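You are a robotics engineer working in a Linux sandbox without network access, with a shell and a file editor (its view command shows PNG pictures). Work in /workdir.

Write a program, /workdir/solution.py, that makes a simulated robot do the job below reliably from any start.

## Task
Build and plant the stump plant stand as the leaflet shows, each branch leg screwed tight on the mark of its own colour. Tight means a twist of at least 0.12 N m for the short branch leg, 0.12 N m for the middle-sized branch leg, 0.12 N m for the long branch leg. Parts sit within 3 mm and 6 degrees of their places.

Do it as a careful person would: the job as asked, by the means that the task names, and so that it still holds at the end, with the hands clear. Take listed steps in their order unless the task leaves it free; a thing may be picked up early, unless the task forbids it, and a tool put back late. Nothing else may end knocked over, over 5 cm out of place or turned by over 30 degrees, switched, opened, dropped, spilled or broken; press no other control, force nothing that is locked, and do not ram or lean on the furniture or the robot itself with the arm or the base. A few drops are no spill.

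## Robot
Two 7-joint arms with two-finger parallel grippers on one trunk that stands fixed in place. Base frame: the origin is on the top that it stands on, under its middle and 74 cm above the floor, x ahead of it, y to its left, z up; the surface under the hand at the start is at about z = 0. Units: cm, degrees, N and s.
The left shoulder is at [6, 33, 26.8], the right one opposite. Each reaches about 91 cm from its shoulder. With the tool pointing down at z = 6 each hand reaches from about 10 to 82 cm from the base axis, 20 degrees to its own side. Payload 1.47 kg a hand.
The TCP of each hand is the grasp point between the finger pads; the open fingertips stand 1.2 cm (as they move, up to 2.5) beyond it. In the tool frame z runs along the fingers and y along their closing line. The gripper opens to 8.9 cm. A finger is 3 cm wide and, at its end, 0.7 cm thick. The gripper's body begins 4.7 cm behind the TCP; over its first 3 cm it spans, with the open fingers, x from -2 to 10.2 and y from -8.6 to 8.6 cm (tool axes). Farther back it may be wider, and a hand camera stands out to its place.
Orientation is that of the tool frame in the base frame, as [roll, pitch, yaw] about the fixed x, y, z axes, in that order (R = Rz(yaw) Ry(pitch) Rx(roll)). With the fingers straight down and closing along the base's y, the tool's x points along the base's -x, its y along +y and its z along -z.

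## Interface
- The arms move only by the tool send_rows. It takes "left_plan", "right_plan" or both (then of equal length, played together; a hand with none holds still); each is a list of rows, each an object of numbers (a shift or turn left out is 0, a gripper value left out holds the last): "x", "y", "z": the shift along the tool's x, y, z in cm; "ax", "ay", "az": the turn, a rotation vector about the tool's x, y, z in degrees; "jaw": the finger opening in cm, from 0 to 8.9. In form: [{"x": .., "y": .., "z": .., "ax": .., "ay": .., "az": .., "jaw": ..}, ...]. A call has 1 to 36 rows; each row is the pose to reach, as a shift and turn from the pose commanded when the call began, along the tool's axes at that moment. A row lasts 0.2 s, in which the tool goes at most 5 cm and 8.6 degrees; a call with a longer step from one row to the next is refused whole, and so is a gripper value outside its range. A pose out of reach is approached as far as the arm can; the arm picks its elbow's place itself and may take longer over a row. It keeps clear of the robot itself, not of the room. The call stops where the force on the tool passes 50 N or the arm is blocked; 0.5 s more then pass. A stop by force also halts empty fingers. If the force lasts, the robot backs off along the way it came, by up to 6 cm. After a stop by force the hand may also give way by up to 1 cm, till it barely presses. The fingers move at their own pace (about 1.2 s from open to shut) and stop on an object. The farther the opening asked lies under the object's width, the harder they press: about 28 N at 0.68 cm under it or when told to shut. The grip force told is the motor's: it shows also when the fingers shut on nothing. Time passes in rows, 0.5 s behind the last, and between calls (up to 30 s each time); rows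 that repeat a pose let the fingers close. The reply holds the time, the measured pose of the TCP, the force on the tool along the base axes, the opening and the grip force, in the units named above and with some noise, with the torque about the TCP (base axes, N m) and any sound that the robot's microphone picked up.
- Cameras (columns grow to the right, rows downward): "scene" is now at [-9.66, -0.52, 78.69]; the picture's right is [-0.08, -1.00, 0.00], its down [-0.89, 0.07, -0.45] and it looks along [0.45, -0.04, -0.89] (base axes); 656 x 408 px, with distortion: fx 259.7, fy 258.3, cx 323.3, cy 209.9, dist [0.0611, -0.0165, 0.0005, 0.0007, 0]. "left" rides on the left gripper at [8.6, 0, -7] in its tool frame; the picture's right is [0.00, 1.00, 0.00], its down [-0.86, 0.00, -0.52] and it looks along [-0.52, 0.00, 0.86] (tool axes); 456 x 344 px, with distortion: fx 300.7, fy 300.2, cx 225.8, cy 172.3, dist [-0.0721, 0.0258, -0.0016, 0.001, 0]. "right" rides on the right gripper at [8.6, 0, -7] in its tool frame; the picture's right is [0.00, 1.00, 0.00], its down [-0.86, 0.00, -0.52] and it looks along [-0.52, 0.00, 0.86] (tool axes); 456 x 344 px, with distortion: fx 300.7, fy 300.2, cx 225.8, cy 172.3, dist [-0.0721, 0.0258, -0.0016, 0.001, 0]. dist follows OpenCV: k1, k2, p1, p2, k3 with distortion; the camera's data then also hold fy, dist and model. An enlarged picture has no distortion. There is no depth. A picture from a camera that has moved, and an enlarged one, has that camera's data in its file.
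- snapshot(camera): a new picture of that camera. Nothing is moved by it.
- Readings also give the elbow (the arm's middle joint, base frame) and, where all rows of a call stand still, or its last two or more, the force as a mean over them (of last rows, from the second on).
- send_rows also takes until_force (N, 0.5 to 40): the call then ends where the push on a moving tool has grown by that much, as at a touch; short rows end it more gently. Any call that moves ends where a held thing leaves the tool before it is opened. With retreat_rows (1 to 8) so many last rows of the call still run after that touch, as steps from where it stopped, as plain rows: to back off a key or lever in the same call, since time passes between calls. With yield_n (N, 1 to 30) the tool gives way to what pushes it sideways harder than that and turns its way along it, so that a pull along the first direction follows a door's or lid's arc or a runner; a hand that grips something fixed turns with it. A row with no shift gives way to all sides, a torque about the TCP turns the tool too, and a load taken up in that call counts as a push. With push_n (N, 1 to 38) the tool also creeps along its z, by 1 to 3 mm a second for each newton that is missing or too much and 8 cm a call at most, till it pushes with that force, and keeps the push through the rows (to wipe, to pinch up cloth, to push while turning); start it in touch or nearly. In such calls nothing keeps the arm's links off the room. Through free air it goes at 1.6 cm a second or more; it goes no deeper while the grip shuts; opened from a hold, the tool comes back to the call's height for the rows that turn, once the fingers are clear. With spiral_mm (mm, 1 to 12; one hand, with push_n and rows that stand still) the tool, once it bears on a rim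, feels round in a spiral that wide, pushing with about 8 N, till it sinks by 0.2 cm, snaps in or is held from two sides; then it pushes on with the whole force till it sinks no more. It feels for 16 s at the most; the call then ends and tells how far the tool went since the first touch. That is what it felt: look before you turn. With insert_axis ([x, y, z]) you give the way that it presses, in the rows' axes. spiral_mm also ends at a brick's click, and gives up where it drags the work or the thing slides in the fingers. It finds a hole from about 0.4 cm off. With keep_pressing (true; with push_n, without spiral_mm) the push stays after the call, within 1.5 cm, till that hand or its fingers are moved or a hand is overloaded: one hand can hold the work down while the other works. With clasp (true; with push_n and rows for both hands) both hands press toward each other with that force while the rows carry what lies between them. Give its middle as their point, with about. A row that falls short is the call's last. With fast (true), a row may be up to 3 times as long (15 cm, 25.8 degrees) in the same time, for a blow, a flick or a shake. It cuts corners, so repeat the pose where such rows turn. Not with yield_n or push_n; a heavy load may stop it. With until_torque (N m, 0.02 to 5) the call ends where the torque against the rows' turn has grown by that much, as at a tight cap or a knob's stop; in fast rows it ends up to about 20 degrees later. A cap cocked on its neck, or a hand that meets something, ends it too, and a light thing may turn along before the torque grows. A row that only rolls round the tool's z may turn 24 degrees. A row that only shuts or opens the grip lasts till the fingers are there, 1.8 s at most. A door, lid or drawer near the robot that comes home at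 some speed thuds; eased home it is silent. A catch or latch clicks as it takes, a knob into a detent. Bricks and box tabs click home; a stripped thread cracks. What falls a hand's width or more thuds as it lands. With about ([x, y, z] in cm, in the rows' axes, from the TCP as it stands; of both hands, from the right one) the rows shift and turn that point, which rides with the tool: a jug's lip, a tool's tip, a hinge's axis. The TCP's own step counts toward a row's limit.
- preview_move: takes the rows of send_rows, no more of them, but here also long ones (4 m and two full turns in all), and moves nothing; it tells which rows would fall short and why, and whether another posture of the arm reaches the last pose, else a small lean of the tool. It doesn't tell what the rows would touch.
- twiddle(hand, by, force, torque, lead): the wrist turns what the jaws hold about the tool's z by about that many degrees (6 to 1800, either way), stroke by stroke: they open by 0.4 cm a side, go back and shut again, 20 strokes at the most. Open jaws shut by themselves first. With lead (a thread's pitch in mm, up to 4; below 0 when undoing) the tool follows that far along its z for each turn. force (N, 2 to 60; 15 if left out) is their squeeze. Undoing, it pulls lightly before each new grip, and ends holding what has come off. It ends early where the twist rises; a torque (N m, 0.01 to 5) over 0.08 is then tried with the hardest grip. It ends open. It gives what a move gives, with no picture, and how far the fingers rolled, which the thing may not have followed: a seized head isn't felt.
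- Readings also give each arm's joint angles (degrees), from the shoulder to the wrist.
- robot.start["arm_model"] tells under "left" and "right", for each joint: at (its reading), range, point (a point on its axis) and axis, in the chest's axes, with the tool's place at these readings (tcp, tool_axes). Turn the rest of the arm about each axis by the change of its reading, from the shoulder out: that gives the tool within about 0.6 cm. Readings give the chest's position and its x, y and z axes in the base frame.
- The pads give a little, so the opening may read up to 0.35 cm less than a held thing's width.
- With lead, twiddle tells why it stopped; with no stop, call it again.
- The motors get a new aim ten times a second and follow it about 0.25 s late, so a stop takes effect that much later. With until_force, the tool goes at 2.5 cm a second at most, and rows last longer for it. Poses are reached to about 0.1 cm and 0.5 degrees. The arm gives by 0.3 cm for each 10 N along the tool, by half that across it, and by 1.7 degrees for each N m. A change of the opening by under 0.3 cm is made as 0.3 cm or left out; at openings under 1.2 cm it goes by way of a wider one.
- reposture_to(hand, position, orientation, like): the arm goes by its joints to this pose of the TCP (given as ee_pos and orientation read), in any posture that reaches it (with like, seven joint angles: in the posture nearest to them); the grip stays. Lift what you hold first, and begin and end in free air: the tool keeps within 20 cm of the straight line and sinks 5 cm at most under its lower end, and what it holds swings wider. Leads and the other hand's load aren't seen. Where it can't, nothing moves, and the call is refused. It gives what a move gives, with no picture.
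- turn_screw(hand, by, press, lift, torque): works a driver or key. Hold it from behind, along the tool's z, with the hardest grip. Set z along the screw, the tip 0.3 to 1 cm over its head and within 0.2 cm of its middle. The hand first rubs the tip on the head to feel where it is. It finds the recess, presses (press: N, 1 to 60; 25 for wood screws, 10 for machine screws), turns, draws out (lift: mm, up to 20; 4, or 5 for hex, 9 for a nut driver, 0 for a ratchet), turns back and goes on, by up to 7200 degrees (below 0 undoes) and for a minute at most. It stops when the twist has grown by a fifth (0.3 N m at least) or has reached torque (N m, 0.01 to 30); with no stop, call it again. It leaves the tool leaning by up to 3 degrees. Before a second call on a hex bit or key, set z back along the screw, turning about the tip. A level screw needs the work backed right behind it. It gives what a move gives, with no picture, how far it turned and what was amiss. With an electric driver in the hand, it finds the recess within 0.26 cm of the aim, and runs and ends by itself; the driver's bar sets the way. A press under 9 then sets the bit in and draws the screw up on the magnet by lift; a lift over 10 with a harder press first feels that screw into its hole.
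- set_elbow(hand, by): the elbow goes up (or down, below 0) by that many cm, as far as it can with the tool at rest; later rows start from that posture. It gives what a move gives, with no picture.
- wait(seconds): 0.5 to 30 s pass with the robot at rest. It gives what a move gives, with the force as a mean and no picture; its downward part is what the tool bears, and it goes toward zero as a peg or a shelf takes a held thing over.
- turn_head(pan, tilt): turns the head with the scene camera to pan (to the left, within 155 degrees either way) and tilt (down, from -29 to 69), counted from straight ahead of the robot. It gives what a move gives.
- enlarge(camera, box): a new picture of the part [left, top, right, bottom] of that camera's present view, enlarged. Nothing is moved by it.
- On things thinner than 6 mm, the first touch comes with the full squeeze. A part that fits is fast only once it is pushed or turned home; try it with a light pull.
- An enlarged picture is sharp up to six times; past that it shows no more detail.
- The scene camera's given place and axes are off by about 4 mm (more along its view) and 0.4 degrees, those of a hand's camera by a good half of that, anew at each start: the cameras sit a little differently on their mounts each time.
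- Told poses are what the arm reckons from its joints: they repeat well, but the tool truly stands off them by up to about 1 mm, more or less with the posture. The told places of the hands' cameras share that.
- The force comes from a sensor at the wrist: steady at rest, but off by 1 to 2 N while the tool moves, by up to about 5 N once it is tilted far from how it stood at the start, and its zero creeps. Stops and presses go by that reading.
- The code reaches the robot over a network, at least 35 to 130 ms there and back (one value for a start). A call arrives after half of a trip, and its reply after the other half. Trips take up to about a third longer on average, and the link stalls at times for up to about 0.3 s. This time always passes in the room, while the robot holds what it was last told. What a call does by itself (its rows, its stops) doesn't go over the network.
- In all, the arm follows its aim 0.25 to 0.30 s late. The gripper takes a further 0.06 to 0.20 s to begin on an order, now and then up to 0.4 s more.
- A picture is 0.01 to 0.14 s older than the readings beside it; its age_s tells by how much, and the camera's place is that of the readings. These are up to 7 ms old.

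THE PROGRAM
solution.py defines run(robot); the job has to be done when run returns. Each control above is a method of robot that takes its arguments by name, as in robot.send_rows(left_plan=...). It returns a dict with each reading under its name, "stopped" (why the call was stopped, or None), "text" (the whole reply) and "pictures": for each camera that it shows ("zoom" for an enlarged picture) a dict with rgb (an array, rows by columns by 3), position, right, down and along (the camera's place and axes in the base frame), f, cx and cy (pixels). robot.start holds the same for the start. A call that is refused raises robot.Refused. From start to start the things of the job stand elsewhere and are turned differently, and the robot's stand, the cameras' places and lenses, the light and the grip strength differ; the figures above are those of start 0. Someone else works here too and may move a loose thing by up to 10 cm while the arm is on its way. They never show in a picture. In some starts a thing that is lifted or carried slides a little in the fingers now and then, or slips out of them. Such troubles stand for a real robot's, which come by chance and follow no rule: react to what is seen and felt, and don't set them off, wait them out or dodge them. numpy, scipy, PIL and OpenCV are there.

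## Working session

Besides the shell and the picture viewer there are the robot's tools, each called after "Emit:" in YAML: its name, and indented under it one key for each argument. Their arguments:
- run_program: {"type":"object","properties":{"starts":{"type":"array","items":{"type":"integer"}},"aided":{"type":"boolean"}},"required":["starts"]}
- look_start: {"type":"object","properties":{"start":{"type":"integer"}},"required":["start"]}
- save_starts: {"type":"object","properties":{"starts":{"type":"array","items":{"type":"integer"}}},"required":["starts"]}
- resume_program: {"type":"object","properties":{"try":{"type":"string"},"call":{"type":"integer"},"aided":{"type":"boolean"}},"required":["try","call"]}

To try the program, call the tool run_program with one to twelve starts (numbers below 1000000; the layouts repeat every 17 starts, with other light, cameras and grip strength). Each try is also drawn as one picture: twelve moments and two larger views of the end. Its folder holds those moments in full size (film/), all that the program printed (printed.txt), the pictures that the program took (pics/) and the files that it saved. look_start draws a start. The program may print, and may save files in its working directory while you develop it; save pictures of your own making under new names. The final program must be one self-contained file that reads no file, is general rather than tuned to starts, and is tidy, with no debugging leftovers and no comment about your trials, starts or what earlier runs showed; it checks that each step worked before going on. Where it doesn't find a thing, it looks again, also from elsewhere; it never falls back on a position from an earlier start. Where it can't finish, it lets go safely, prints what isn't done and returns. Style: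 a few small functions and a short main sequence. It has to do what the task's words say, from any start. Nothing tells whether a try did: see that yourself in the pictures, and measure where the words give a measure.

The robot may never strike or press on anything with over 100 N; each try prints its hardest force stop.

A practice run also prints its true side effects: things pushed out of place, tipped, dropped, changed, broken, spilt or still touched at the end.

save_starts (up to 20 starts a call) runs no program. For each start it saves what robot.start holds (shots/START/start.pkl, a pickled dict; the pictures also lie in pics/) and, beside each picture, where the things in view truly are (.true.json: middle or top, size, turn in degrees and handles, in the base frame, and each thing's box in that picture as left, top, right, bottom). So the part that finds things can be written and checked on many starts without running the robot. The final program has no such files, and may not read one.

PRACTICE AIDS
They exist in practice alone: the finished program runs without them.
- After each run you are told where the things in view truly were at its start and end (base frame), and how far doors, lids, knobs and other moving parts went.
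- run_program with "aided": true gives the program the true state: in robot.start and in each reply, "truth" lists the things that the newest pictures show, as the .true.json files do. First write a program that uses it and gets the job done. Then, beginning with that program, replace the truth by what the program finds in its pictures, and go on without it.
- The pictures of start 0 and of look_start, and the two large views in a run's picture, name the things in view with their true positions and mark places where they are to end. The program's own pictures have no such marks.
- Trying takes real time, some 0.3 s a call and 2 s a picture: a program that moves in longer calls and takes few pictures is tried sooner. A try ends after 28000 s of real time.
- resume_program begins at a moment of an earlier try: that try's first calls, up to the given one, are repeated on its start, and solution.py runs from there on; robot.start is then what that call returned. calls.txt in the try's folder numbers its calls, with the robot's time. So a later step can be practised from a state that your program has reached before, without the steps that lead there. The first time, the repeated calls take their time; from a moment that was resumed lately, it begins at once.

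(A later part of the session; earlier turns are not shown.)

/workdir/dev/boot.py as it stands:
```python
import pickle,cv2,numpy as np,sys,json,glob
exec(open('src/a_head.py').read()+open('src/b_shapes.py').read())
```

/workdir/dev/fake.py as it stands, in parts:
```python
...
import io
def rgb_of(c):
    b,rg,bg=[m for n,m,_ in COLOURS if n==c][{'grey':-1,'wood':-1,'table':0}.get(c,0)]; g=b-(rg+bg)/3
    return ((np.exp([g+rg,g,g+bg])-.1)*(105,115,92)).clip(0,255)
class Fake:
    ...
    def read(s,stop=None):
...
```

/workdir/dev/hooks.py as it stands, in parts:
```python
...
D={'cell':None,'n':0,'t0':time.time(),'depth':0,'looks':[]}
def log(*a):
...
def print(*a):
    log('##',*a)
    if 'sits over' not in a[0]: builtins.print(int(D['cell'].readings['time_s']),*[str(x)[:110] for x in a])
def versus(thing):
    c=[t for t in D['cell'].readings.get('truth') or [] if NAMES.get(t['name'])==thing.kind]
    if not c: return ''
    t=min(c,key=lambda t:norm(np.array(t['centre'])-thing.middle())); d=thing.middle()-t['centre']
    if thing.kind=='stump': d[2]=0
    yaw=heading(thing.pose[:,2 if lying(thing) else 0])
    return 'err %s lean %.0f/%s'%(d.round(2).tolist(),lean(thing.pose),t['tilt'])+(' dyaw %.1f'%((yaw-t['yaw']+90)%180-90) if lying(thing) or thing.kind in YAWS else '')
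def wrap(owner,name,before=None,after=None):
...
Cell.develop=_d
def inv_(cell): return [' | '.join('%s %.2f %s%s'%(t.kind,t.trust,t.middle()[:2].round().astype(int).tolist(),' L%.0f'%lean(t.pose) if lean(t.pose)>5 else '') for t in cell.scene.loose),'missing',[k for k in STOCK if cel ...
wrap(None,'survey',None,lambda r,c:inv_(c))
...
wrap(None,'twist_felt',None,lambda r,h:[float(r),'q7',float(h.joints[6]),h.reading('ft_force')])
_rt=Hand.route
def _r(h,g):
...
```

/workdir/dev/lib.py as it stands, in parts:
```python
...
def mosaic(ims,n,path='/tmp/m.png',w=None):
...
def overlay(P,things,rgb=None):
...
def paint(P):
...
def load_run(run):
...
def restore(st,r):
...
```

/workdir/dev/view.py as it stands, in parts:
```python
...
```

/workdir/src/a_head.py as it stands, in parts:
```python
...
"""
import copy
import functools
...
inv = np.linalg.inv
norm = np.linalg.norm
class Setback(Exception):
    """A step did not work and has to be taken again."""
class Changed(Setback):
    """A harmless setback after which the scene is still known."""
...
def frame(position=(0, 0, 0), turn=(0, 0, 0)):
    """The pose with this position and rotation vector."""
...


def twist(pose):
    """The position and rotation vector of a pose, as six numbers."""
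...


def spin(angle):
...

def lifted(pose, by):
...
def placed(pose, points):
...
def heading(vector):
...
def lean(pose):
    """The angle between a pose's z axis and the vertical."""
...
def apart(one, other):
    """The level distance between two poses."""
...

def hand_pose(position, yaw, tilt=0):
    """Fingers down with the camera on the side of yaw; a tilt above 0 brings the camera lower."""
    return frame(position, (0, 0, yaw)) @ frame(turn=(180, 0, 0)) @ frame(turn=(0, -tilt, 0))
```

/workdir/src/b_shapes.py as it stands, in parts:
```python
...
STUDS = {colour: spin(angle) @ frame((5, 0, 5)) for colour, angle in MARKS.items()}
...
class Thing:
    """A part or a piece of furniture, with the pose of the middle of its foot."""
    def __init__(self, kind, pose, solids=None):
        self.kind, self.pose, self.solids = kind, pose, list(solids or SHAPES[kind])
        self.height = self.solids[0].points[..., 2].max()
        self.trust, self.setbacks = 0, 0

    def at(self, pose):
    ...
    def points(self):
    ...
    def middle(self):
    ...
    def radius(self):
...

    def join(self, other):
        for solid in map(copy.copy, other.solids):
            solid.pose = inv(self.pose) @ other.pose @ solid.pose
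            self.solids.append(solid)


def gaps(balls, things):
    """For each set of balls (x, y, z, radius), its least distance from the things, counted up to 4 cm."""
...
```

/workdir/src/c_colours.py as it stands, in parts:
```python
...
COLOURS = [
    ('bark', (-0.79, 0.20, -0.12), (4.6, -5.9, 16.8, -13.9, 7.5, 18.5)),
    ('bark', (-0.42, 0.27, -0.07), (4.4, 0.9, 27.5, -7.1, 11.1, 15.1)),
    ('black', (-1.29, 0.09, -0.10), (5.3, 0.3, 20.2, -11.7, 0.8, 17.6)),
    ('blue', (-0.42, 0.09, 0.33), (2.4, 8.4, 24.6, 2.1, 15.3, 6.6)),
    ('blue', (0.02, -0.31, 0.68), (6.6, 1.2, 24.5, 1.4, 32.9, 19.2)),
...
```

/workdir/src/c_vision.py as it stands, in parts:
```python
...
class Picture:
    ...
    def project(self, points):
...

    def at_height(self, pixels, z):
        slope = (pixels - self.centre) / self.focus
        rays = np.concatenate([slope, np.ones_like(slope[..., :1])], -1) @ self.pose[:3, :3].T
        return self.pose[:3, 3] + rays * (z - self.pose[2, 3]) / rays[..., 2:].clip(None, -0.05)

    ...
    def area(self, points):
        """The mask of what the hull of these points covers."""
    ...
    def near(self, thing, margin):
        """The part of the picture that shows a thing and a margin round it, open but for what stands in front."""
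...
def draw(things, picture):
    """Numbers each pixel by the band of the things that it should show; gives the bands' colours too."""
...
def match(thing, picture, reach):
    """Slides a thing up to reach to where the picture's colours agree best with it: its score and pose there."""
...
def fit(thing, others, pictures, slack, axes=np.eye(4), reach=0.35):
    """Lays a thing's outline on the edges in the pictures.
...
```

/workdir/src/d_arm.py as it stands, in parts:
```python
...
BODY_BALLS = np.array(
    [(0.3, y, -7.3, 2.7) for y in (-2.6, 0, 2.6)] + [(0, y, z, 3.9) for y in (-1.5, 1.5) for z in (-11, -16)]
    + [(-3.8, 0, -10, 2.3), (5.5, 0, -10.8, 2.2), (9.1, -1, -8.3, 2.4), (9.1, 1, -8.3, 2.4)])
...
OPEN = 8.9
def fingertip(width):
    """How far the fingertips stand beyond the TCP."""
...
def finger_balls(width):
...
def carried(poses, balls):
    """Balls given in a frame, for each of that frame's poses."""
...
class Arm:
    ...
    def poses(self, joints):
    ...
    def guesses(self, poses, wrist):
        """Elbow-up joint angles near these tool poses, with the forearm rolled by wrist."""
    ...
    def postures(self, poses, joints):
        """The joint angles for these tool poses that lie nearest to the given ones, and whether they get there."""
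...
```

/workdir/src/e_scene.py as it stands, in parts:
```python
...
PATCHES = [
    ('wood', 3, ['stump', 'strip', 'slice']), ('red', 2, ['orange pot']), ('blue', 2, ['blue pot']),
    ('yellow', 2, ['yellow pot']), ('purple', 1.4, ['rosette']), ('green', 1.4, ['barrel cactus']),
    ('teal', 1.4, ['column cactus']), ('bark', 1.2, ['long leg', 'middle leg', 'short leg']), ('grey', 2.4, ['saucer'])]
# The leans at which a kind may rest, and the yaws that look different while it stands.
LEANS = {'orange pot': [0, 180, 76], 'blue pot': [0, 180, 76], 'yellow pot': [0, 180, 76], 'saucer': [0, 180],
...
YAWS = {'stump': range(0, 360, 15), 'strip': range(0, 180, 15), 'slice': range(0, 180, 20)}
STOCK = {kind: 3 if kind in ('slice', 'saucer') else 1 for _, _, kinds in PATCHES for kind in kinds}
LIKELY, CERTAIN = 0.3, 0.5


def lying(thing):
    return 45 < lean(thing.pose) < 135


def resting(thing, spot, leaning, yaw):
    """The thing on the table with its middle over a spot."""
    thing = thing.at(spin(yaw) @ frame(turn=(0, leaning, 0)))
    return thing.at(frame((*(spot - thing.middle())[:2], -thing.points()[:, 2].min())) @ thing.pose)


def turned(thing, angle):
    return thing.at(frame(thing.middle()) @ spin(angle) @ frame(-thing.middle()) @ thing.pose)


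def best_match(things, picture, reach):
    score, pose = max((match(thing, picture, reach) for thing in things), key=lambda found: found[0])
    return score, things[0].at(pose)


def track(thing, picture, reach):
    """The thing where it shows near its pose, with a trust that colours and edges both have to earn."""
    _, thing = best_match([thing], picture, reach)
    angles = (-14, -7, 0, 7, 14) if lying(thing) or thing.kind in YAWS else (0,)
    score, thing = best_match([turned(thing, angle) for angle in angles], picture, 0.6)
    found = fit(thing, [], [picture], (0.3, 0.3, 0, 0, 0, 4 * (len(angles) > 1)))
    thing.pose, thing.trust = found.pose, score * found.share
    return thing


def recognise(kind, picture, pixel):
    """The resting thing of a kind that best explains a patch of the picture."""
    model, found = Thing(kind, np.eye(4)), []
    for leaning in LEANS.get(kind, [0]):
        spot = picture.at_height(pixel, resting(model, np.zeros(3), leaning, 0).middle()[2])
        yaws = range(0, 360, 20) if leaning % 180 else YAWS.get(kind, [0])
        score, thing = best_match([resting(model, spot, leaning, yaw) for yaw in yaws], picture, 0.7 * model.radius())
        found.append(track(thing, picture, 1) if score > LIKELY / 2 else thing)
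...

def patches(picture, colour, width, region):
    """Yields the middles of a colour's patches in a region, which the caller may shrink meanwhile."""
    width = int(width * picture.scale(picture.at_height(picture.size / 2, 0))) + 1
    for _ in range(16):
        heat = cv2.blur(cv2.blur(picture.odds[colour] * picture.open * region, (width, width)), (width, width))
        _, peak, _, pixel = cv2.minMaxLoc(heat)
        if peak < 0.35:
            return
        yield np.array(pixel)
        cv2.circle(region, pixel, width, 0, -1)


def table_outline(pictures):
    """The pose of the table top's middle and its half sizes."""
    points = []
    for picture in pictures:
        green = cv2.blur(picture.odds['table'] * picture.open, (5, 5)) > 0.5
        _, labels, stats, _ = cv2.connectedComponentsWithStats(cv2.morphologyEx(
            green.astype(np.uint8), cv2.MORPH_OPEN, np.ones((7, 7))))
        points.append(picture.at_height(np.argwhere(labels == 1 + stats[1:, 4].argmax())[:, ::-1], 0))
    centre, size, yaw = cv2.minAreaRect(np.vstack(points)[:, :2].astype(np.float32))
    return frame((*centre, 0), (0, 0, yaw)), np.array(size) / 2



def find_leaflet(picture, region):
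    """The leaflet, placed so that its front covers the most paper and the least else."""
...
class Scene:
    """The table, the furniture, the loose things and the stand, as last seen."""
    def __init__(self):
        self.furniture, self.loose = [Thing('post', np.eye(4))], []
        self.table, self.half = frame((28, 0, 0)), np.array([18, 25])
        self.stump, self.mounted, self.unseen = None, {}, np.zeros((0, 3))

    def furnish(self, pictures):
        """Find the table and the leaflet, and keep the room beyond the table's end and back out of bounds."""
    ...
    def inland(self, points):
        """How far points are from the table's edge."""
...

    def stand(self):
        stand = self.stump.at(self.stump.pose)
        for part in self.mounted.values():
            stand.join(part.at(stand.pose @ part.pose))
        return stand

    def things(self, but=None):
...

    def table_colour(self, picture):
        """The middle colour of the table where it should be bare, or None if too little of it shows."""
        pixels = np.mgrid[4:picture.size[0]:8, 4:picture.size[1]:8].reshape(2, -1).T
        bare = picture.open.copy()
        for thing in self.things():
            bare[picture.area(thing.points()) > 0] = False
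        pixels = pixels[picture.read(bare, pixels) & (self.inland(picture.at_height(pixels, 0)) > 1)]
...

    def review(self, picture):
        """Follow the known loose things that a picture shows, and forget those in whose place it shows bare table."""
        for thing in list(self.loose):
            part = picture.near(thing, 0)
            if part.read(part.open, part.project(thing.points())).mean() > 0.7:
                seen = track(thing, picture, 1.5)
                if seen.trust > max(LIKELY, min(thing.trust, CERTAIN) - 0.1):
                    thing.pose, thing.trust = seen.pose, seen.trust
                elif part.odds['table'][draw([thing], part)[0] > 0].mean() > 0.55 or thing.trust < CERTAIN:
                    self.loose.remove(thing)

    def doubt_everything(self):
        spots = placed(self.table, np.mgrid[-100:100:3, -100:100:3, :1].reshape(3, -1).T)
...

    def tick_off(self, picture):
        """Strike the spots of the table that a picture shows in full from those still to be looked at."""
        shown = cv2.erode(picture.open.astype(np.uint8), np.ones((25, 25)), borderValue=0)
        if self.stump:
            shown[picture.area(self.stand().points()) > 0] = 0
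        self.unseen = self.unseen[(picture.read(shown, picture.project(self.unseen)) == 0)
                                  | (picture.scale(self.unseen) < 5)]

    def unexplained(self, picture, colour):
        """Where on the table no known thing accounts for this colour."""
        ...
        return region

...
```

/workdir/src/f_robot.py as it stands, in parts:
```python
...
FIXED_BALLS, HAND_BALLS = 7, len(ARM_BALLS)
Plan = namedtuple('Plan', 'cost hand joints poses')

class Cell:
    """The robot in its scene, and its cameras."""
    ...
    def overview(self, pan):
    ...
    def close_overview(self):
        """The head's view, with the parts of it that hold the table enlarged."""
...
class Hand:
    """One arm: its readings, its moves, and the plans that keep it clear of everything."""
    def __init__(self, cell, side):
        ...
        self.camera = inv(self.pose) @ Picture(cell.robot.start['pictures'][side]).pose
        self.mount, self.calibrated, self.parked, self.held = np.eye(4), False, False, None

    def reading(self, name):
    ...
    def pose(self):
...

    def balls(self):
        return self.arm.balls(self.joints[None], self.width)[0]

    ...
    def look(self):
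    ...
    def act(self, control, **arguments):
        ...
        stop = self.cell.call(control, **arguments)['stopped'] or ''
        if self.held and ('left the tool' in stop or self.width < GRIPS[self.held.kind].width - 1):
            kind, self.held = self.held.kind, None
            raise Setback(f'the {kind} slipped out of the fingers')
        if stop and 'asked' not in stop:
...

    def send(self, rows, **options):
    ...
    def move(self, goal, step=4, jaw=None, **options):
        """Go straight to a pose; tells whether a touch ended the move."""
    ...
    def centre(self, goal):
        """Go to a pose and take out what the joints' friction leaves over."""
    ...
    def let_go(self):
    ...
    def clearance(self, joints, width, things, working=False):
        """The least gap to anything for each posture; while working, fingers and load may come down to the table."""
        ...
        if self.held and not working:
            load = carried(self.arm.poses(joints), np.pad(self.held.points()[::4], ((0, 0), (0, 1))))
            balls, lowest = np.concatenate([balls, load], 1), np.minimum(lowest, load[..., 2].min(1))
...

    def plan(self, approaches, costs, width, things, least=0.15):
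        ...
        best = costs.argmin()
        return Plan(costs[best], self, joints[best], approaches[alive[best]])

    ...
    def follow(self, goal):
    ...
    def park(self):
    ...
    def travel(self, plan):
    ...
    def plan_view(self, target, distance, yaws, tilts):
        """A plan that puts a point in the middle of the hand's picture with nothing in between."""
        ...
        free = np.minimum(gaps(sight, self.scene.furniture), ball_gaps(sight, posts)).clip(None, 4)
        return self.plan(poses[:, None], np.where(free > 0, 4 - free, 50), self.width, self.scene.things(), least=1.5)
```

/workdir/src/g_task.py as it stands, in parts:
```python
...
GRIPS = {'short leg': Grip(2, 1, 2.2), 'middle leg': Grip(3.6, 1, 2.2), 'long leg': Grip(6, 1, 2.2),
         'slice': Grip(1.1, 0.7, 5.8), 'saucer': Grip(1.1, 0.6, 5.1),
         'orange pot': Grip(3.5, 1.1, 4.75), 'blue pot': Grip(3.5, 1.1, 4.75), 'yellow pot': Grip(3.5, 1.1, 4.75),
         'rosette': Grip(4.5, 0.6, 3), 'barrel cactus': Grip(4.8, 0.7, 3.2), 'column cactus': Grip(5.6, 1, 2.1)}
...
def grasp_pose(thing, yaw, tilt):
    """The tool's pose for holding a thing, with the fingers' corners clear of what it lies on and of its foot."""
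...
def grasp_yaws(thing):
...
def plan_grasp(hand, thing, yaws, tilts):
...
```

View /tmp/m0.png

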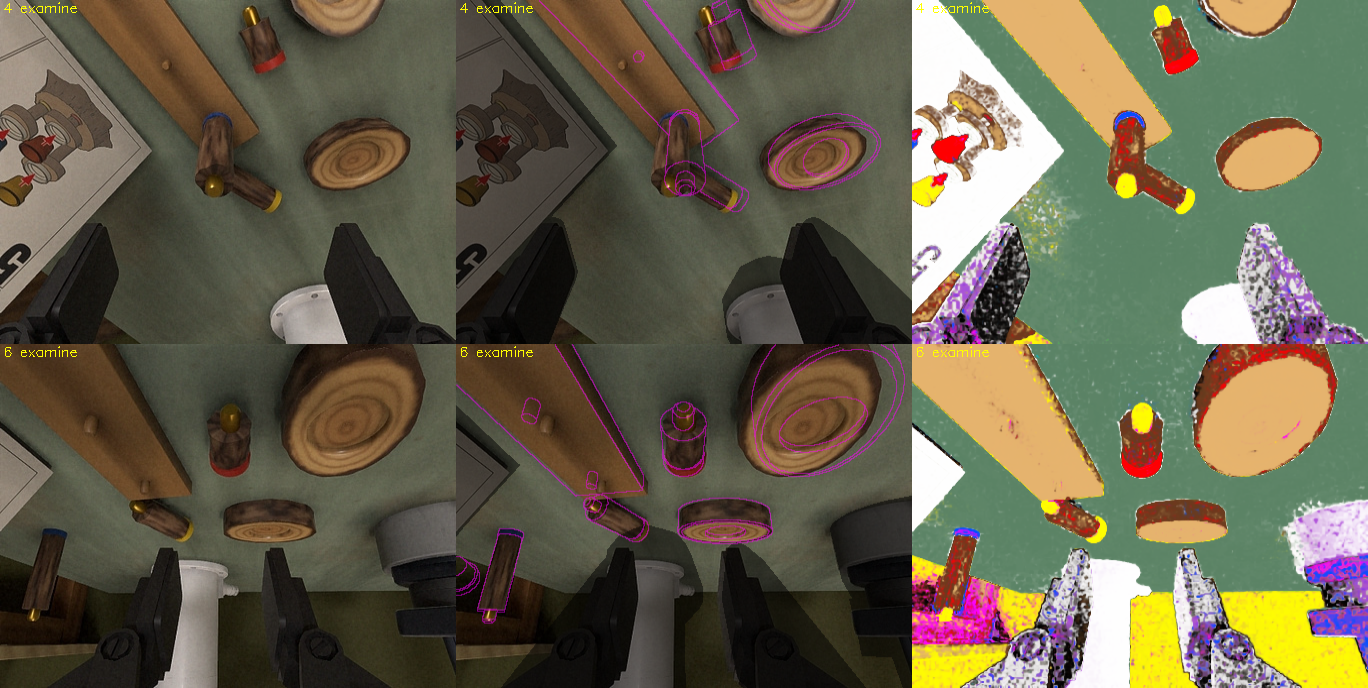

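```bash
cd /workdir && python3 - <<'E'
exec(open('dev/lib.py').read())
st,L=load_run('019_start0'); c,P,d=restore(st,L[7]); s=c.scene
for t in s.loose:
    if t.kind in('short leg','slice'):
        for play in (1.5,.7):
          for yaw in grasp_yaws(t):
            out=[]
            for tilt in (0,20,35,50,-20,-35,-50):
                B=carried(grasp_pose(t,yaw,tilt)[None],finger_balls(GRIPS[t.kind].width+play)); B2=carried(grasp_pose(t,yaw,tilt)[None],BODY_BALLS)
                g={o.kind:round(float(gaps(B,[o])[0]),2) for o in s.things(but=t)}; k=min(g,key=g.get); out.append('%d:%s %.2f/%.1f'%(tilt,k[:5],g[k],gaps(B2,s.things(but=t))[0]))
            print(t.kind,t.middle()[:2].round(),play,round(yaw),*out)
E
python3 dev/view.py 019_start5 ro 52 34; cp /tmp/m.png /tmp/m0.png; python3 - <<'E'
exec(open('/workdir/dev/lib.py').read())
st,L=load_run('019_start5'); c,P,d=restore(st,L[34]); p=P.project(np.array([42.4,20,1.9])).astype(int)
a=d['rgb'][p[1]-86:p[1]+86,p[0]-114:p[0]+114]; c,P,d=restore(st,L[52]); c2,P2,d2=restore(st,L[53])
print([t for t in L[52]['readings']['truth'] if 'slice' in t['name'] or 'strip' in t['name']])
mosaic([d['rgb'],overlay(P,[t for t in c2.scene.loose if t.kind in('slice','strip')],d['rgb']),cv2.resize(a,(456,344))],3,'/tmp/m0.png')
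E
```

```text
slice [14. 10.] 1.5 41 0:slice 4.00/4.0 20:slice 4.00/3.1 35:slice 4.00/0.7 50:slice 4.00/-0.7 -20:slice 4.00/4.0 -35:slice 4.00/4.0 -50:slice 4.00/4.0
slice [14. 10.] 1.5 221 0:slice 4.00/4.0 20:slice 4.00/4.0 35:slice 4.00/4.0 50:slice 4.00/4.0 -20:slice 4.00/4.0 -35:slice 4.00/4.0 -50:slice 4.00/2.0
slice [14. 10.] 0.7 41 0:slice 4.00/4.0 20:slice 4.00/3.1 35:slice 4.00/0.7 50:slice 4.00/-0.7 -20:slice 4.00/4.0 -35:slice 4.00/4.0 -50:slice 4.00/4.0
slice [14. 10.] 0.7 221 0:slice 4.00/4.0 20:slice 4.00/4.0 35:slice 4.00/4.0 50:slice 4.00/4.0 -20:slice 4.00/4.0 -35:slice 4.00/4.0 -50:slice 4.00/2.0
slice [22. -2.] 1.5 143 0:short -0.27/4.0 20:short -0.14/3.1 35:short -0.20/0.1 50:short -0.26/-2.6 -20:short -0.17/4.0 -35:short -0.29/2.9 -50:short -0.21/0.4
slice [22. -2.] 1.5 323 0:short -0.27/4.0 20:short -0.17/0.3 35:short -0.29/-1.9 50:short -0.21/-2.6 -20:short -0.14/4.0 -35:short -0.20/4.0 -50:short -0.26/2.3
slice [22. -2.] 0.7 143 0:short -0.04/4.0 20:short 0.09/3.1 35:short 0.05/0.1 50:short 0.03/-2.6 -20:short -0.00/4.0 -35:short -0.08/2.9 -50:short -0.08/0.4
slice [22. -2.] 0.7 323 0:short -0.04/4.0 20:short -0.00/0.3 35:short -0.08/-1.9 50:short -0.08/-2.6 -20:short 0.09/4.0 -35:short 0.05/4.0 -50:short 0.03/2.3
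slice [  6. -10.] 1.5 102 0:slice 4.00/4.0 20:slice 4.00/4.0 35:slice 4.00/4.0 50:slice 4.00/4.0 -20:slice 4.00/4.0 -35:slice 4.00/4.0 -50:slice 4.00/4.0
slice [  6. -10.] 1.5 282 0:slice 4.00/4.0 20:slice 4.00/4.0 35:slice 4.00/4.0 50:slice 4.00/4.0 -20:slice 4.00/4.0 -35:slice 4.00/4.0 -50:slice 4.00/4.0
slice [  6. -10.] 0.7 102 0:slice 4.00/4.0 20:slice 4.00/4.0 35:slice 4.00/4.0 50:slice 4.00/4.0 -20:slice 4.00/4.0 -35:slice 4.00/4.0 -50:slice 4.00/4.0
slice [  6. -10.] 0.7 282 0:slice 4.00/4.0 20:slice 4.00/4.0 35:slice 4.00/4.0 50:slice 4.00/4.0 -20:slice 4.00/4.0 -35:slice 4.00/4.0 -50:slice 4.00/4.0
short leg [25.  3.] 1.5 -49 0:strip 0.67/4.0 20:strip 1.02/2.4 35:strip 1.01/0.7 50:strip 0.95/-0.3 -20:strip 0.78/4.0 -35:strip 0.81/4.0 -50:strip 0.75/2.3
short leg [25.  3.] 1.5 131 0:strip 0.67/4.0 20:strip 0.78/3.5 35:strip 0.81/0.4 50:strip 0.75/-2.4 -20:strip 1.02/4.0 -35:strip 1.01/4.0 -50:strip 0.95/3.0
short leg [25.  3.] 0.7 -49 0:strip 1.03/4.0 20:strip 1.36/2.4 35:strip 1.37/0.7 50:strip 1.31/-0.3 -20:strip 1.13/4.0 -35:strip 1.17/4.0 -50:strip 1.13/2.3
short leg [25.  3.] 0.7 131 0:strip 1.03/4.0 20:strip 1.13/3.5 35:strip 1.17/0.4 50:strip 1.13/-2.4 -20:strip 1.36/4.0 -35:strip 1.37/4.0 -50:strip 1.31/3.0
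[{'name': 'log slice', 'centre': [29.5, -16.4, 11.6], 'size': [8.4, 5.8, 2.0], 'yaw': 28.0, 'tilt': 0, 'foot_top_z': [10.6, 12.6]}, {'name': 'log slice', 'centre': [22.3, -11.5, 9.0], 'size': [8.4, 5.8, 2.0], 'yaw': -95.0, 'tilt': 0, 'foot_top_z': [8.0, 10.0]}, {'name': 'log slice', 'centre': [42.4, 20.0, 1.9], 'size': [8.4, 5.8, 2.0], 'yaw': -83.0, 'tilt': 161, 'foot_top_z': [-0.1, 3.8]}]
```

View /tmp/m0.png

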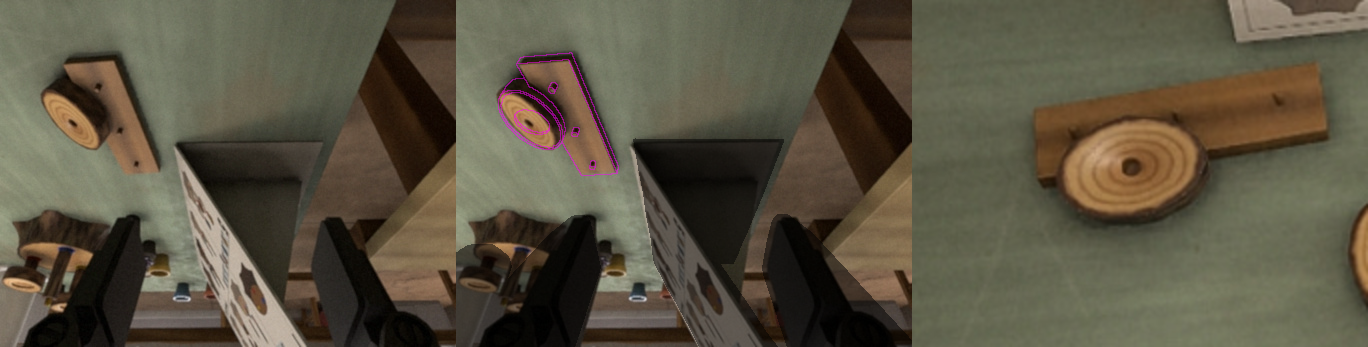

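```bash
cd /workdir && python3 - <<'E'
exec(open('dev/lib.py').read())
st,L=load_run('019_start9')
print([(r['by'][:3],r['readings']['right_grip_width']) for r in L[-14:]])
print([ (t['centre'],t['tilt']) for r in L[-8:] for t in r['readings']['truth'] if 'ros' in t['name']])
k=[i for i,r in enumerate(L) if r['by']=='examine'][-1]; c,P,d=restore(st,L[k]); p=P.project(np.array([52.5,-33.5,3])).astype(int)
ims=[cv2.resize(x[max(0,p[1]-60):p[1]+60,p[0]-80:p[0]+80],(456,344),interpolation=cv2.INTER_CUBIC) for x in (d['rgb'],overlay(P,c.scene.loose,d['rgb']),paint(P))]
mosaic(ims,3,'/tmp/m0.png')
st,L=load_run('019_start0'); c,P,d=restore(st,L[9]); s=c.scene
t=[t for t in s.loose if t.kind=='short leg'][0]
print(t.middle(),[(k.kind,twist(k.pose).round()) for k in s.furniture])
for h in c.hands:
  for yaw in grasp_yaws(t):
    for tilt in (0,20,35,-20,-35,-50):
        P=grasp_pose(t,yaw,tilt); out=[]
        for w in (0,150,-150):
            q,ok=h.arm.postures(P[None],h.arm.guesses(P[None],w))
            if ok[0]: out.append((q[0].round().astype(int).tolist(),round(h.clearance(q,3.7,s.things(but=t),True)[0],2)))
        print(h.side,round(yaw),tilt,round((inv(P)@t.pose)[2,2],2),bool(plan_grasp(h,t,[yaw],[tilt])),out[:2])
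E
```

```text
[('sur', 5.17), ('exa', 5.17), ('sur', 5.17), ('exa', 5.17), ('sur', 5.17), ('exa', 5.17), ('sur', 5.17), ('exa', 5.17), ('sur', 5.17), ('exa', 5.17), ('sur', 5.17), ('exa', 5.17), ('sur', 5.17), ('exa', 5.17)]
[([52.4, -33.4, 2.9], 0), ([52.4, -33.4, 2.9], 0), ([52.3, -33.3, 2.9], 0), ([52.3, -33.3, 2.9], 0), ([52.3, -33.3, 2.9], 0), ([52.3, -33.3, 2.9], 0), ([52.3, -33.3, 2.9], 0), ([52.3, -33.3, 2.9], 0)]
[24.64508197  2.96081799  1.15345   ] [('post', array([0., 0., 0., 0., 0., 0.])), ('leaflet', array([ 52.,   6.,   0.,   0.,   0., -44.])), ('wall', array([-23.,  40.,   0.,   0.,   0., -45.])), ('bench', array([ 48.,  26.,   0.,   0.,   0., -45.]))]
left -49 0 -0.0 False [([58, 3, 0, 153, 0, 24, 9], np.float64(-0.59))]
left -49 20 -0.34 False [([57, 14, 0, 134, 3, 52, 5], np.float64(-0.62))]
left -49 35 -0.57 False [([55, 26, 0, 118, 4, 71, 4], np.float64(-0.63))]
left -49 -20 0.34 False [([76, 9, -4, 145, 134, -10, -112], np.float64(-0.43))]
left -49 -35 0.57 False [([62, 14, 7, 174, 20, -42, 1], np.float64(-0.34)), ([57, 2, 0, 155, -157, 12, 165], np.float64(-0.34))]
left -49 -50 0.77 False [([62, 39, 8, 172, 19, -80, 6], np.float64(-0.59)), ([73, 38, -2, 173, 17, -79, 12], np.float64(-0.46))]
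left 131 0 -0.0 False [([58, 3, 0, 153, 0, 24, -171], np.float64(-0.59))]
left 131 20 0.34 False [([76, 9, -4, 145, 135, -10, 68], np.float64(-0.43))]
left 131 35 0.57 False [([57, 2, 0, 155, -157, 12, -15], np.float64(-0.34))]
left 131 -20 -0.34 False []
left 131 -35 -0.57 False []
left 131 -50 -0.77 False []
right -49 0 -0.0 False [([63, 11, 0, 143, 0, 27, 111], np.float64(-0.59))]
right -49 20 -0.34 False [([56, 10, 1, 144, 45, 28, 65], np.float64(-0.62)), ([45, 30, 0, 116, -146, -38, -115], np.float64(-0.62))]
right -49 35 -0.57 False [([47, 12, 2, 143, 63, 39, 42], np.float64(-0.63)), ([33, 35, 1, 120, -126, -44, -143], np.float64(-0.63))]
right -49 -20 0.34 False [([71, 16, -1, 133, -25, 44, 139], np.float64(-0.43)), ([75, 41, 1, 98, 159, -54, -42], np.float64(-0.43))]
right -49 -35 0.57 False [([77, 23, -1, 124, -33, 59, 149], np.float64(-0.34)), ([80, 51, 0, 89, 151, -67, -33], np.float64(-0.34))]
right -49 -50 0.77 False [([83, 33, -1, 114, -36, 75, 154], np.float64(-0.32)), ([84, 64, 0, 76, 146, -81, -29], np.float64(-0.32))]
right 131 0 -0.0 False [([63, 11, 0, 143, 0, 27, -69], np.float64(-0.59))]
right 131 20 0.34 False [([71, 16, -1, 133, -25, 44, -41], np.float64(-0.43)), ([75, 41, 1, 98, 159, -54, 138], np.float64(-0.43))]
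right 131 35 0.57 False [([77, 23, -1, 124, -33, 59, -31], np.float64(-0.34)), ([80, 51, 0, 89, 151, -67, 147], np.float64(-0.34))]
right 131 -20 -0.34 False [([56, 10, 1, 144, 45, 28, -115], np.float64(-0.62)), ([45, 30, 0, 116, -146, -38, 65], np.float64(-0.62))]
right 131 -35 -0.57 False [([47, 12, 2, 143, 63, 39, -138], np.float64(-0.63)), ([33, 35, 1, 120, -126, -44, 37], np.float64(-0.63))]
right 131 -50 -0.77 False [([38, 18, 2, 140, 71, 54, -152], np.float64(-0.59)), ([26, 44, 1, 119, -117, -55, 20], np.float64(-0.59))]
```

View /tmp/m0.png

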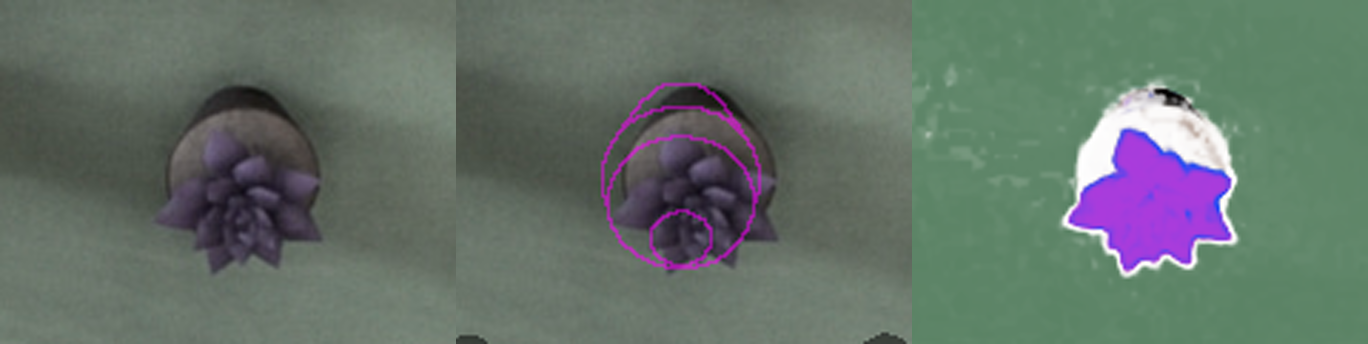

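```bash
cd /workdir && python3 - <<'E'
exec(open('dev/lib.py').read())
st,L=load_run('019_start0')
for k in (4,6,7,9):
    c,P,d=restore(st,L[k]); s=c.scene
    t=[t for t in s.loose if t.kind=='short leg'][0]
    B=carried(grasp_pose(t,grasp_yaws(t)[0],20)[None],finger_balls(3.7))
    print(k,t.middle().round(2),[(o.kind,o.middle().round(1).tolist(),round(heading(o.pose[:,0])),round(gaps(B,[o])[0],2)) for o in s.things(but=t)+s.furniture if gaps(B,[o])[0]<3])
print([(t['name'],t['centre'],t['yaw']) for t in L[6]['readings']['truth']])
E
```

```text
4 [24.09  2.41  1.15] [('slice', [21.2, -2.4, 1.0], 145, np.float64(-0.65)), ('strip', [29.7, 5.4, 0.6], 146, np.float64(0.45))]
6 [24.86  2.96  1.15] [('slice', [21.2, -2.4, 1.0], 145, np.float64(0.25)), ('strip', [31.4, 5.6, 0.6], 140, np.float64(0.89))]
7 [24.65  2.96  1.15] [('slice', [21.6, -1.8, 1.0], 143, np.float64(-0.62)), ('strip', [31.4, 5.6, 0.6], 140, np.float64(1.02))]
9 [24.65  2.96  1.15] [('slice', [21.6, -1.8, 1.0], 143, np.float64(-0.62)), ('strip', [31.4, 5.6, 0.6], 140, np.float64(1.02))]
[('stump foot', [30.9, -17.6, 2.9], 38.0), ('log slice', [13.6, 9.3, 1.0], 37.0), ('pot saucer', [42.2, -27.9, 0.8], -34.0), ('orange thumb pot', [65.6, -31.0, 2.1], 32.0), ('log slice', [6.8, -10.2, 1.0], 103.0), ('pot saucer', [50.2, -36.5, 0.8], -17.0), ('blue thumb pot', [53.6, -28.3, 2.1], -59.0), ('barrel cactus', [41.9, -44.9, 3.2], -132.0), ('log slice', [21.5, -2.3, 1.0], 143.0), ('pot saucer', [69.4, -16.1, 0.8], -72.0), ('yellow thumb pot', [61.6, -39.6, 2.1], 119.0), ('column cactus', [50.6, -46.3, 4.0], 58.0), ('short branch leg', [24.6, 2.6, 1.1], -139.0), ('middle-sized branch leg', [21.8, 14.7, 1.1], -20.0), ('long branch leg', [27.3, 28.4, 4.7], -38.0), ('peg strip', [30.5, 5.9, 1.1], -39.0)]
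```

```bash
cd /workdir && cp -r src /tmp/src_019 && python3 - <<'E'
p='src/a_head.py'; s=open(p).read()
s=s.replace('''def hand_pose(position, yaw, tilt=0):
    """Fingers down with the camera on the side of yaw; a tilt above 0 brings the camera lower."""
    return frame(position, (0, 0, yaw)) @ frame(turn=(180, 0, 0)) @ frame(turn=(0, -tilt, 0))''','''def hand_pose(position, yaw, tilt=0, bank=0):
    """Fingers down with the camera on the side of yaw; a tilt above 0 lowers the camera, a bank one of the fingers."""
    return frame(position, (0, 0, yaw)) @ frame(turn=(180 + bank, 0, 0)) @ frame(turn=(0, -tilt, 0))''')
open(p,'w').write(s)

p='src/b_shapes.py'; s=open(p).read()
s=s.replace('''        self.height = self.solids[0].points[..., 2].max()
        self.trust, self.setbacks = 0, 0
''','''        self.height, self.floor = self.solids[0].points[..., 2].max(), self.solids[0].points[-1, 0, 2]
        self.trust, self.error, self.setbacks = 0, np.inf, 0
''')
s=s.replace('''    def join(self, other):''','''    def shell(self):
        """Points on its surface, as a set of balls."""
        return np.pad(self.points()[::3], ((0, 0), (0, 1)))

    def turned(self, turn):
        """A copy that is turned about its middle."""
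        return self.at(frame(self.middle(), turn) @ frame(-self.middle()) @ self.pose)

    def join(self, other):''')
open(p,'w').write(s)

p='src/e_scene.py'; s=open(p).read()
a=s.index('# The leans at which'); b=s.index('def patches(')
s=s[:a]+'''STOCK = {kind: 3 if kind in ('slice', 'saucer') else 1 for _, _, kinds in PATCHES for kind in kinds}
# The leans at which a kind may rest, and the yaws that look different while it stands.
LEANS = {'slice': [0, 90], 'saucer': [0, 180], 'rosette': [0, 85], 'barrel cactus': [0, 85], 'column cactus': [0, 80, 99],
         'orange pot': [0, 180, 76], 'blue pot': [0, 180, 76], 'yellow pot': [0, 180, 76],
         'long leg': [0, 90], 'middle leg': [0, 90], 'short leg': [0, 90]}
YAWS = {'stump': range(0, 360, 15), 'strip': range(0, 180, 15), 'slice': range(0, 180, 20)}
LIKELY, CERTAIN = 0.3, 0.5


def aslant(thing):
    """Whether a thing's axis is off the vertical."""
    return 8 < lean(thing.pose) < 172


def resting(thing, spot, leaning, yaw):
    """The thing with its middle over a spot and its lowest point at that spot's height."""
    thing = thing.at(spin(yaw) @ frame(turn=(leaning, 0, 0)))
    return thing.at(frame(spot - (*thing.middle()[:2], thing.points()[:, 2].min())) @ thing.pose)


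def best_match(things, picture, reach):
    score, pose = max((match(thing, picture, reach) for thing in things), key=lambda found: found[0])
    return score, things[0].at(pose)


def track(thing, picture, reach, others=()):
    """The thing where it shows near its pose, with a trust that colours and edges both have to earn."""
    _, thing = best_match([thing], picture, reach)
    angles = (-14, -7, 0, 7, 14) if aslant(thing) or thing.kind in YAWS else (0,)
    score, thing = best_match([thing.turned((0, 0, angle)) for angle in angles], picture, 0.6)
    found = fit(thing, others, [picture], (0.3, 0.3, 0, 0, 0, 4 * (len(angles) > 1)))
    thing.pose, thing.trust, thing.error = found.pose, score * found.share, picture.error(thing.middle())
    return thing


def propped(thing, picture, others):
    """The thing in the pose that shows best if it may lean any way."""
    found = []
    for angle in range(0, 360, 60):
        guess = track(thing.turned(placed(spin(angle), (20, 0, 0))), picture, 1)
        for reach in (0.7, 0.35):
            guess.pose = fit(guess, others, [picture], (0.5, 0.5, 0.7, 8, 8, 8), reach=reach).pose
        found.append(track(guess, picture, 0.2, others))
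    return max(found, key=lambda thing: thing.trust + min(thing.points()[:, 2].min() + 0.4, 0))


def hole_shade(thing, picture):
    """How bright the darkest spot in the middle of a slice's upper face is against the wood round it."""
    face = placed(thing.pose, (0, 0, 1 + np.sign(thing.pose[2, 2])))
    pixel, scale = picture.project(face), picture.scale(face)
    shade = cv2.GaussianBlur(picture.rgb.mean(2), (0, 0), 0.2 * scale)
    grid = np.mgrid[-1:1.1:0.2, -1:1.1:0.2].reshape(2, -1).T * scale
    return picture.read(shade, pixel + 0.5 * grid).min() / (np.median(picture.read(shade, pixel + 1.3 * grid)) + 1)


'''+s[b:]
s=s.replace("    return frame((*centre, 0), (0, 0, yaw)), np.array(size) / 2\n\n\n\n","    return frame((*centre, 0), (0, 0, yaw)), np.array(size) / 2\n\n\n")
s=s.replace("        self.stump, self.mounted, self.unseen = None, {}, np.zeros((0, 3))\n","        self.stump, self.mounted, self.tight = None, {}, set()\n        self.unseen, self.focus, self.lost = np.zeros((0, 3)), None, set()\n")
a=s.index('    def stand(self):'); b=s.index('    def table_colour(')
s=s[:a]+'''    def built(self):
        """The stump and the parts on it, each with its pose in the base frame."""
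        return [self.stump, *(part.at(self.stump.pose @ part.pose) for part in self.mounted.values())] if self.stump else []

    def stand(self, but=None):
        """The stump and the parts on it as one thing."""
        stand = self.stump.at(self.stump.pose)
        for place in self.mounted.keys() - {but}:
            stand.join(self.mounted[place].at(stand.pose @ self.mounted[place].pose))
        return stand

    def things(self, but=None):
        return [thing for thing in self.loose if thing is not but] + self.built()

    def missing(self, kind):
        return sum(thing.kind == kind for thing in self.things()) < STOCK[kind]

    def spots(self, step, inset):
        """A grid of spots on the table."""
        spots = placed(self.table, np.mgrid[-100:100:step, -100:100:step, :1].reshape(3, -1).T)
        return spots[self.inland(spots) > inset]

    def lose(self, thing):
        """Note that a thing is no longer where it was, and that the table round there wants another look."""
        spots = self.spots(3, 2)
        self.loose = [other for other in self.loose if other is not thing]
        self.focus = thing.middle() * (1, 1, 0)
        self.unseen = np.vstack([self.unseen, spots[norm(spots - self.focus, axis=1) < 14]])
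        self.lost.add(thing.kind)

'''+s[b:]
a=s.index('    def review('); b=s.index('    def tick_off(')
s=s[:a]+'''    def review(self, picture):
        """Follow the known loose things that a picture shows, and forget those in whose place it shows bare table."""
        for thing in list(self.loose):
            part = picture.near(thing, 0)
            if part.read(part.open, part.project(thing.points())).mean() > 0.7:
                seen = track(thing, picture, 1.5)
                if seen.trust > max(LIKELY, min(thing.trust, CERTAIN) - 0.1):
                    thing.follow(seen)
                elif part.odds['table'][draw([thing], part)[0] > 0].mean() > 0.55 or thing.trust < CERTAIN:
                    self.lose(thing)

'''+s[b:]
a=s.index('    def unexplained(')
s=s[:a]+'''    def floors(self, picture, pixel, above):
        """The heights of what could bear a thing whose middle shows at a pixel and is so far above its lowest point."""
        heights = [0]
        for base in self.things():
            floor = base.pose[2, 3] + base.floor
            spot = placed(inv(base.pose), [(*picture.at_height(pixel, floor + above)[:2], floor)])
            if lean(base.pose) < 8 and base.floor < 6 and base.solids[0].distance(spot)[0] < 0.01:
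                heights.append(floor)
        return heights

    def credit(self, thing):
        """The trust in a thing, less for an unusual pose and for one inside something else."""
        unusual = 0.04 * (lean(thing.pose) > 8 and 'leg' not in thing.kind) + 0.04 * (thing.points()[:, 2].min() > 0.5)
        foot = np.array([[[*thing.middle()[:2], thing.points()[:, 2].min() + 0.5, 0]]])
        solid = [other for other in self.things() if other.kind in YAWS and other.kind != thing.kind]
        return thing.trust - unusual - 0.15 * (gaps(foot, solid)[0] < -0.3)

    def recognise(self, kind, picture, pixel):
        """The resting thing of a kind that best explains a patch of the picture."""
        model, found = Thing(kind, np.eye(4)), []
        for leaning in LEANS.get(kind, [0]):
            above = resting(model, np.zeros(3), leaning, 0).middle()[2]
            for floor in self.floors(picture, pixel, above) if kind in LEANS else [0]:
                spot = picture.at_height(pixel, floor + above) - (0, 0, above)
                yaws = range(0, 360, 20) if leaning % 180 else YAWS.get(kind, [0])
                score, thing = best_match([resting(model, spot, leaning, yaw) for yaw in yaws], picture,
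                                          0.7 * model.radius())
                found.append(track(thing, picture, 1) if score > LIKELY / 2 else thing)
        return max(found, key=self.credit)

    def scrutinise(self, thing, picture):
        """How a thing that is not among the known ones really lies, from a close picture of where it should be."""
        others = [other for other in self.things() if apart(other.pose, thing.pose) < 18]
        guesses = thing, self.recognise(thing.kind, picture, picture.project(thing.middle()))
        seen = max((track(guess, picture, 1.5, others) for guess in guesses), key=self.credit)
        if thing.kind in self.lost and gaps(seen.shell()[None], others + self.furniture)[0] < 0.6:
            leaning = propped(seen, picture, others)
            seen = leaning if leaning.trust > seen.trust + 0.06 else seen
        if thing.kind == 'slice' and (hole_shade(seen, picture) < 0.6) == (lean(seen.pose) < 90):
            seen.pose = seen.turned(180 * seen.pose[:3, 0]).pose
        return seen

    def discover(self, picture):
        """Take in the things that a picture shows and that are not known yet."""
        for colour, width, kinds in PATCHES:
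            region = picture.area(self.corners(0, 2.5) if colour == 'bark' else self.corners(5, 2))
            wanted = any(kind in self.lost and self.missing(kind) for kind in kinds)
            for thing in self.things():
                explain(region, picture, thing, colour, wanted)
            for pixel in patches(picture, colour, width, region):
                thing = max((self.recognise(kind, picture, pixel) for kind in kinds), key=self.credit)
                if self.admit(thing):
                    explain(region, picture, thing, colour, wanted)

    def admit(self, thing):
        """Add a thing if it is trusted enough, which takes more when its kind is complete."""
        rivals = [other.trust for other in self.loose if other.kind == thing.kind]
        enough = LIKELY if self.missing(thing.kind) else min([0.57, *rivals]) + 0.05
        taken = any(norm(thing.middle() - other.middle()) < 1.2 for other in self.things())
        if thing.trust < enough or taken or self.inland(thing.middle()) < 1 or thing.kind == 'stump' and self.stump:
            return False
        if thing.kind == 'stump':
            self.stump = thing
        else:
            self.loose.append(thing)
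        return True


def explain(region, picture, thing, colour, sparingly):
    """Take what a thing covers out of a region: only what has the colour, or all but wood on which things may lie."""
    if placed(inv(picture.pose), thing.middle())[2] > 3:
        bands, colours = draw([thing], picture)
        covered = (colours == colour) if sparingly else (colours != 'wood') | (colour == 'wood') | (thing.kind == 'slice')
        rim = int(0.8 * picture.scale(thing.middle())) | 1
        region[cv2.dilate((covered[bands] & (bands > 0)).astype(np.uint8), np.ones((rim, rim))) > 0] = 0
'''
s=s.replace('''        if self.stump:
            shown[picture.area(self.stand().points()) > 0] = 0
''','''        for part in self.built():
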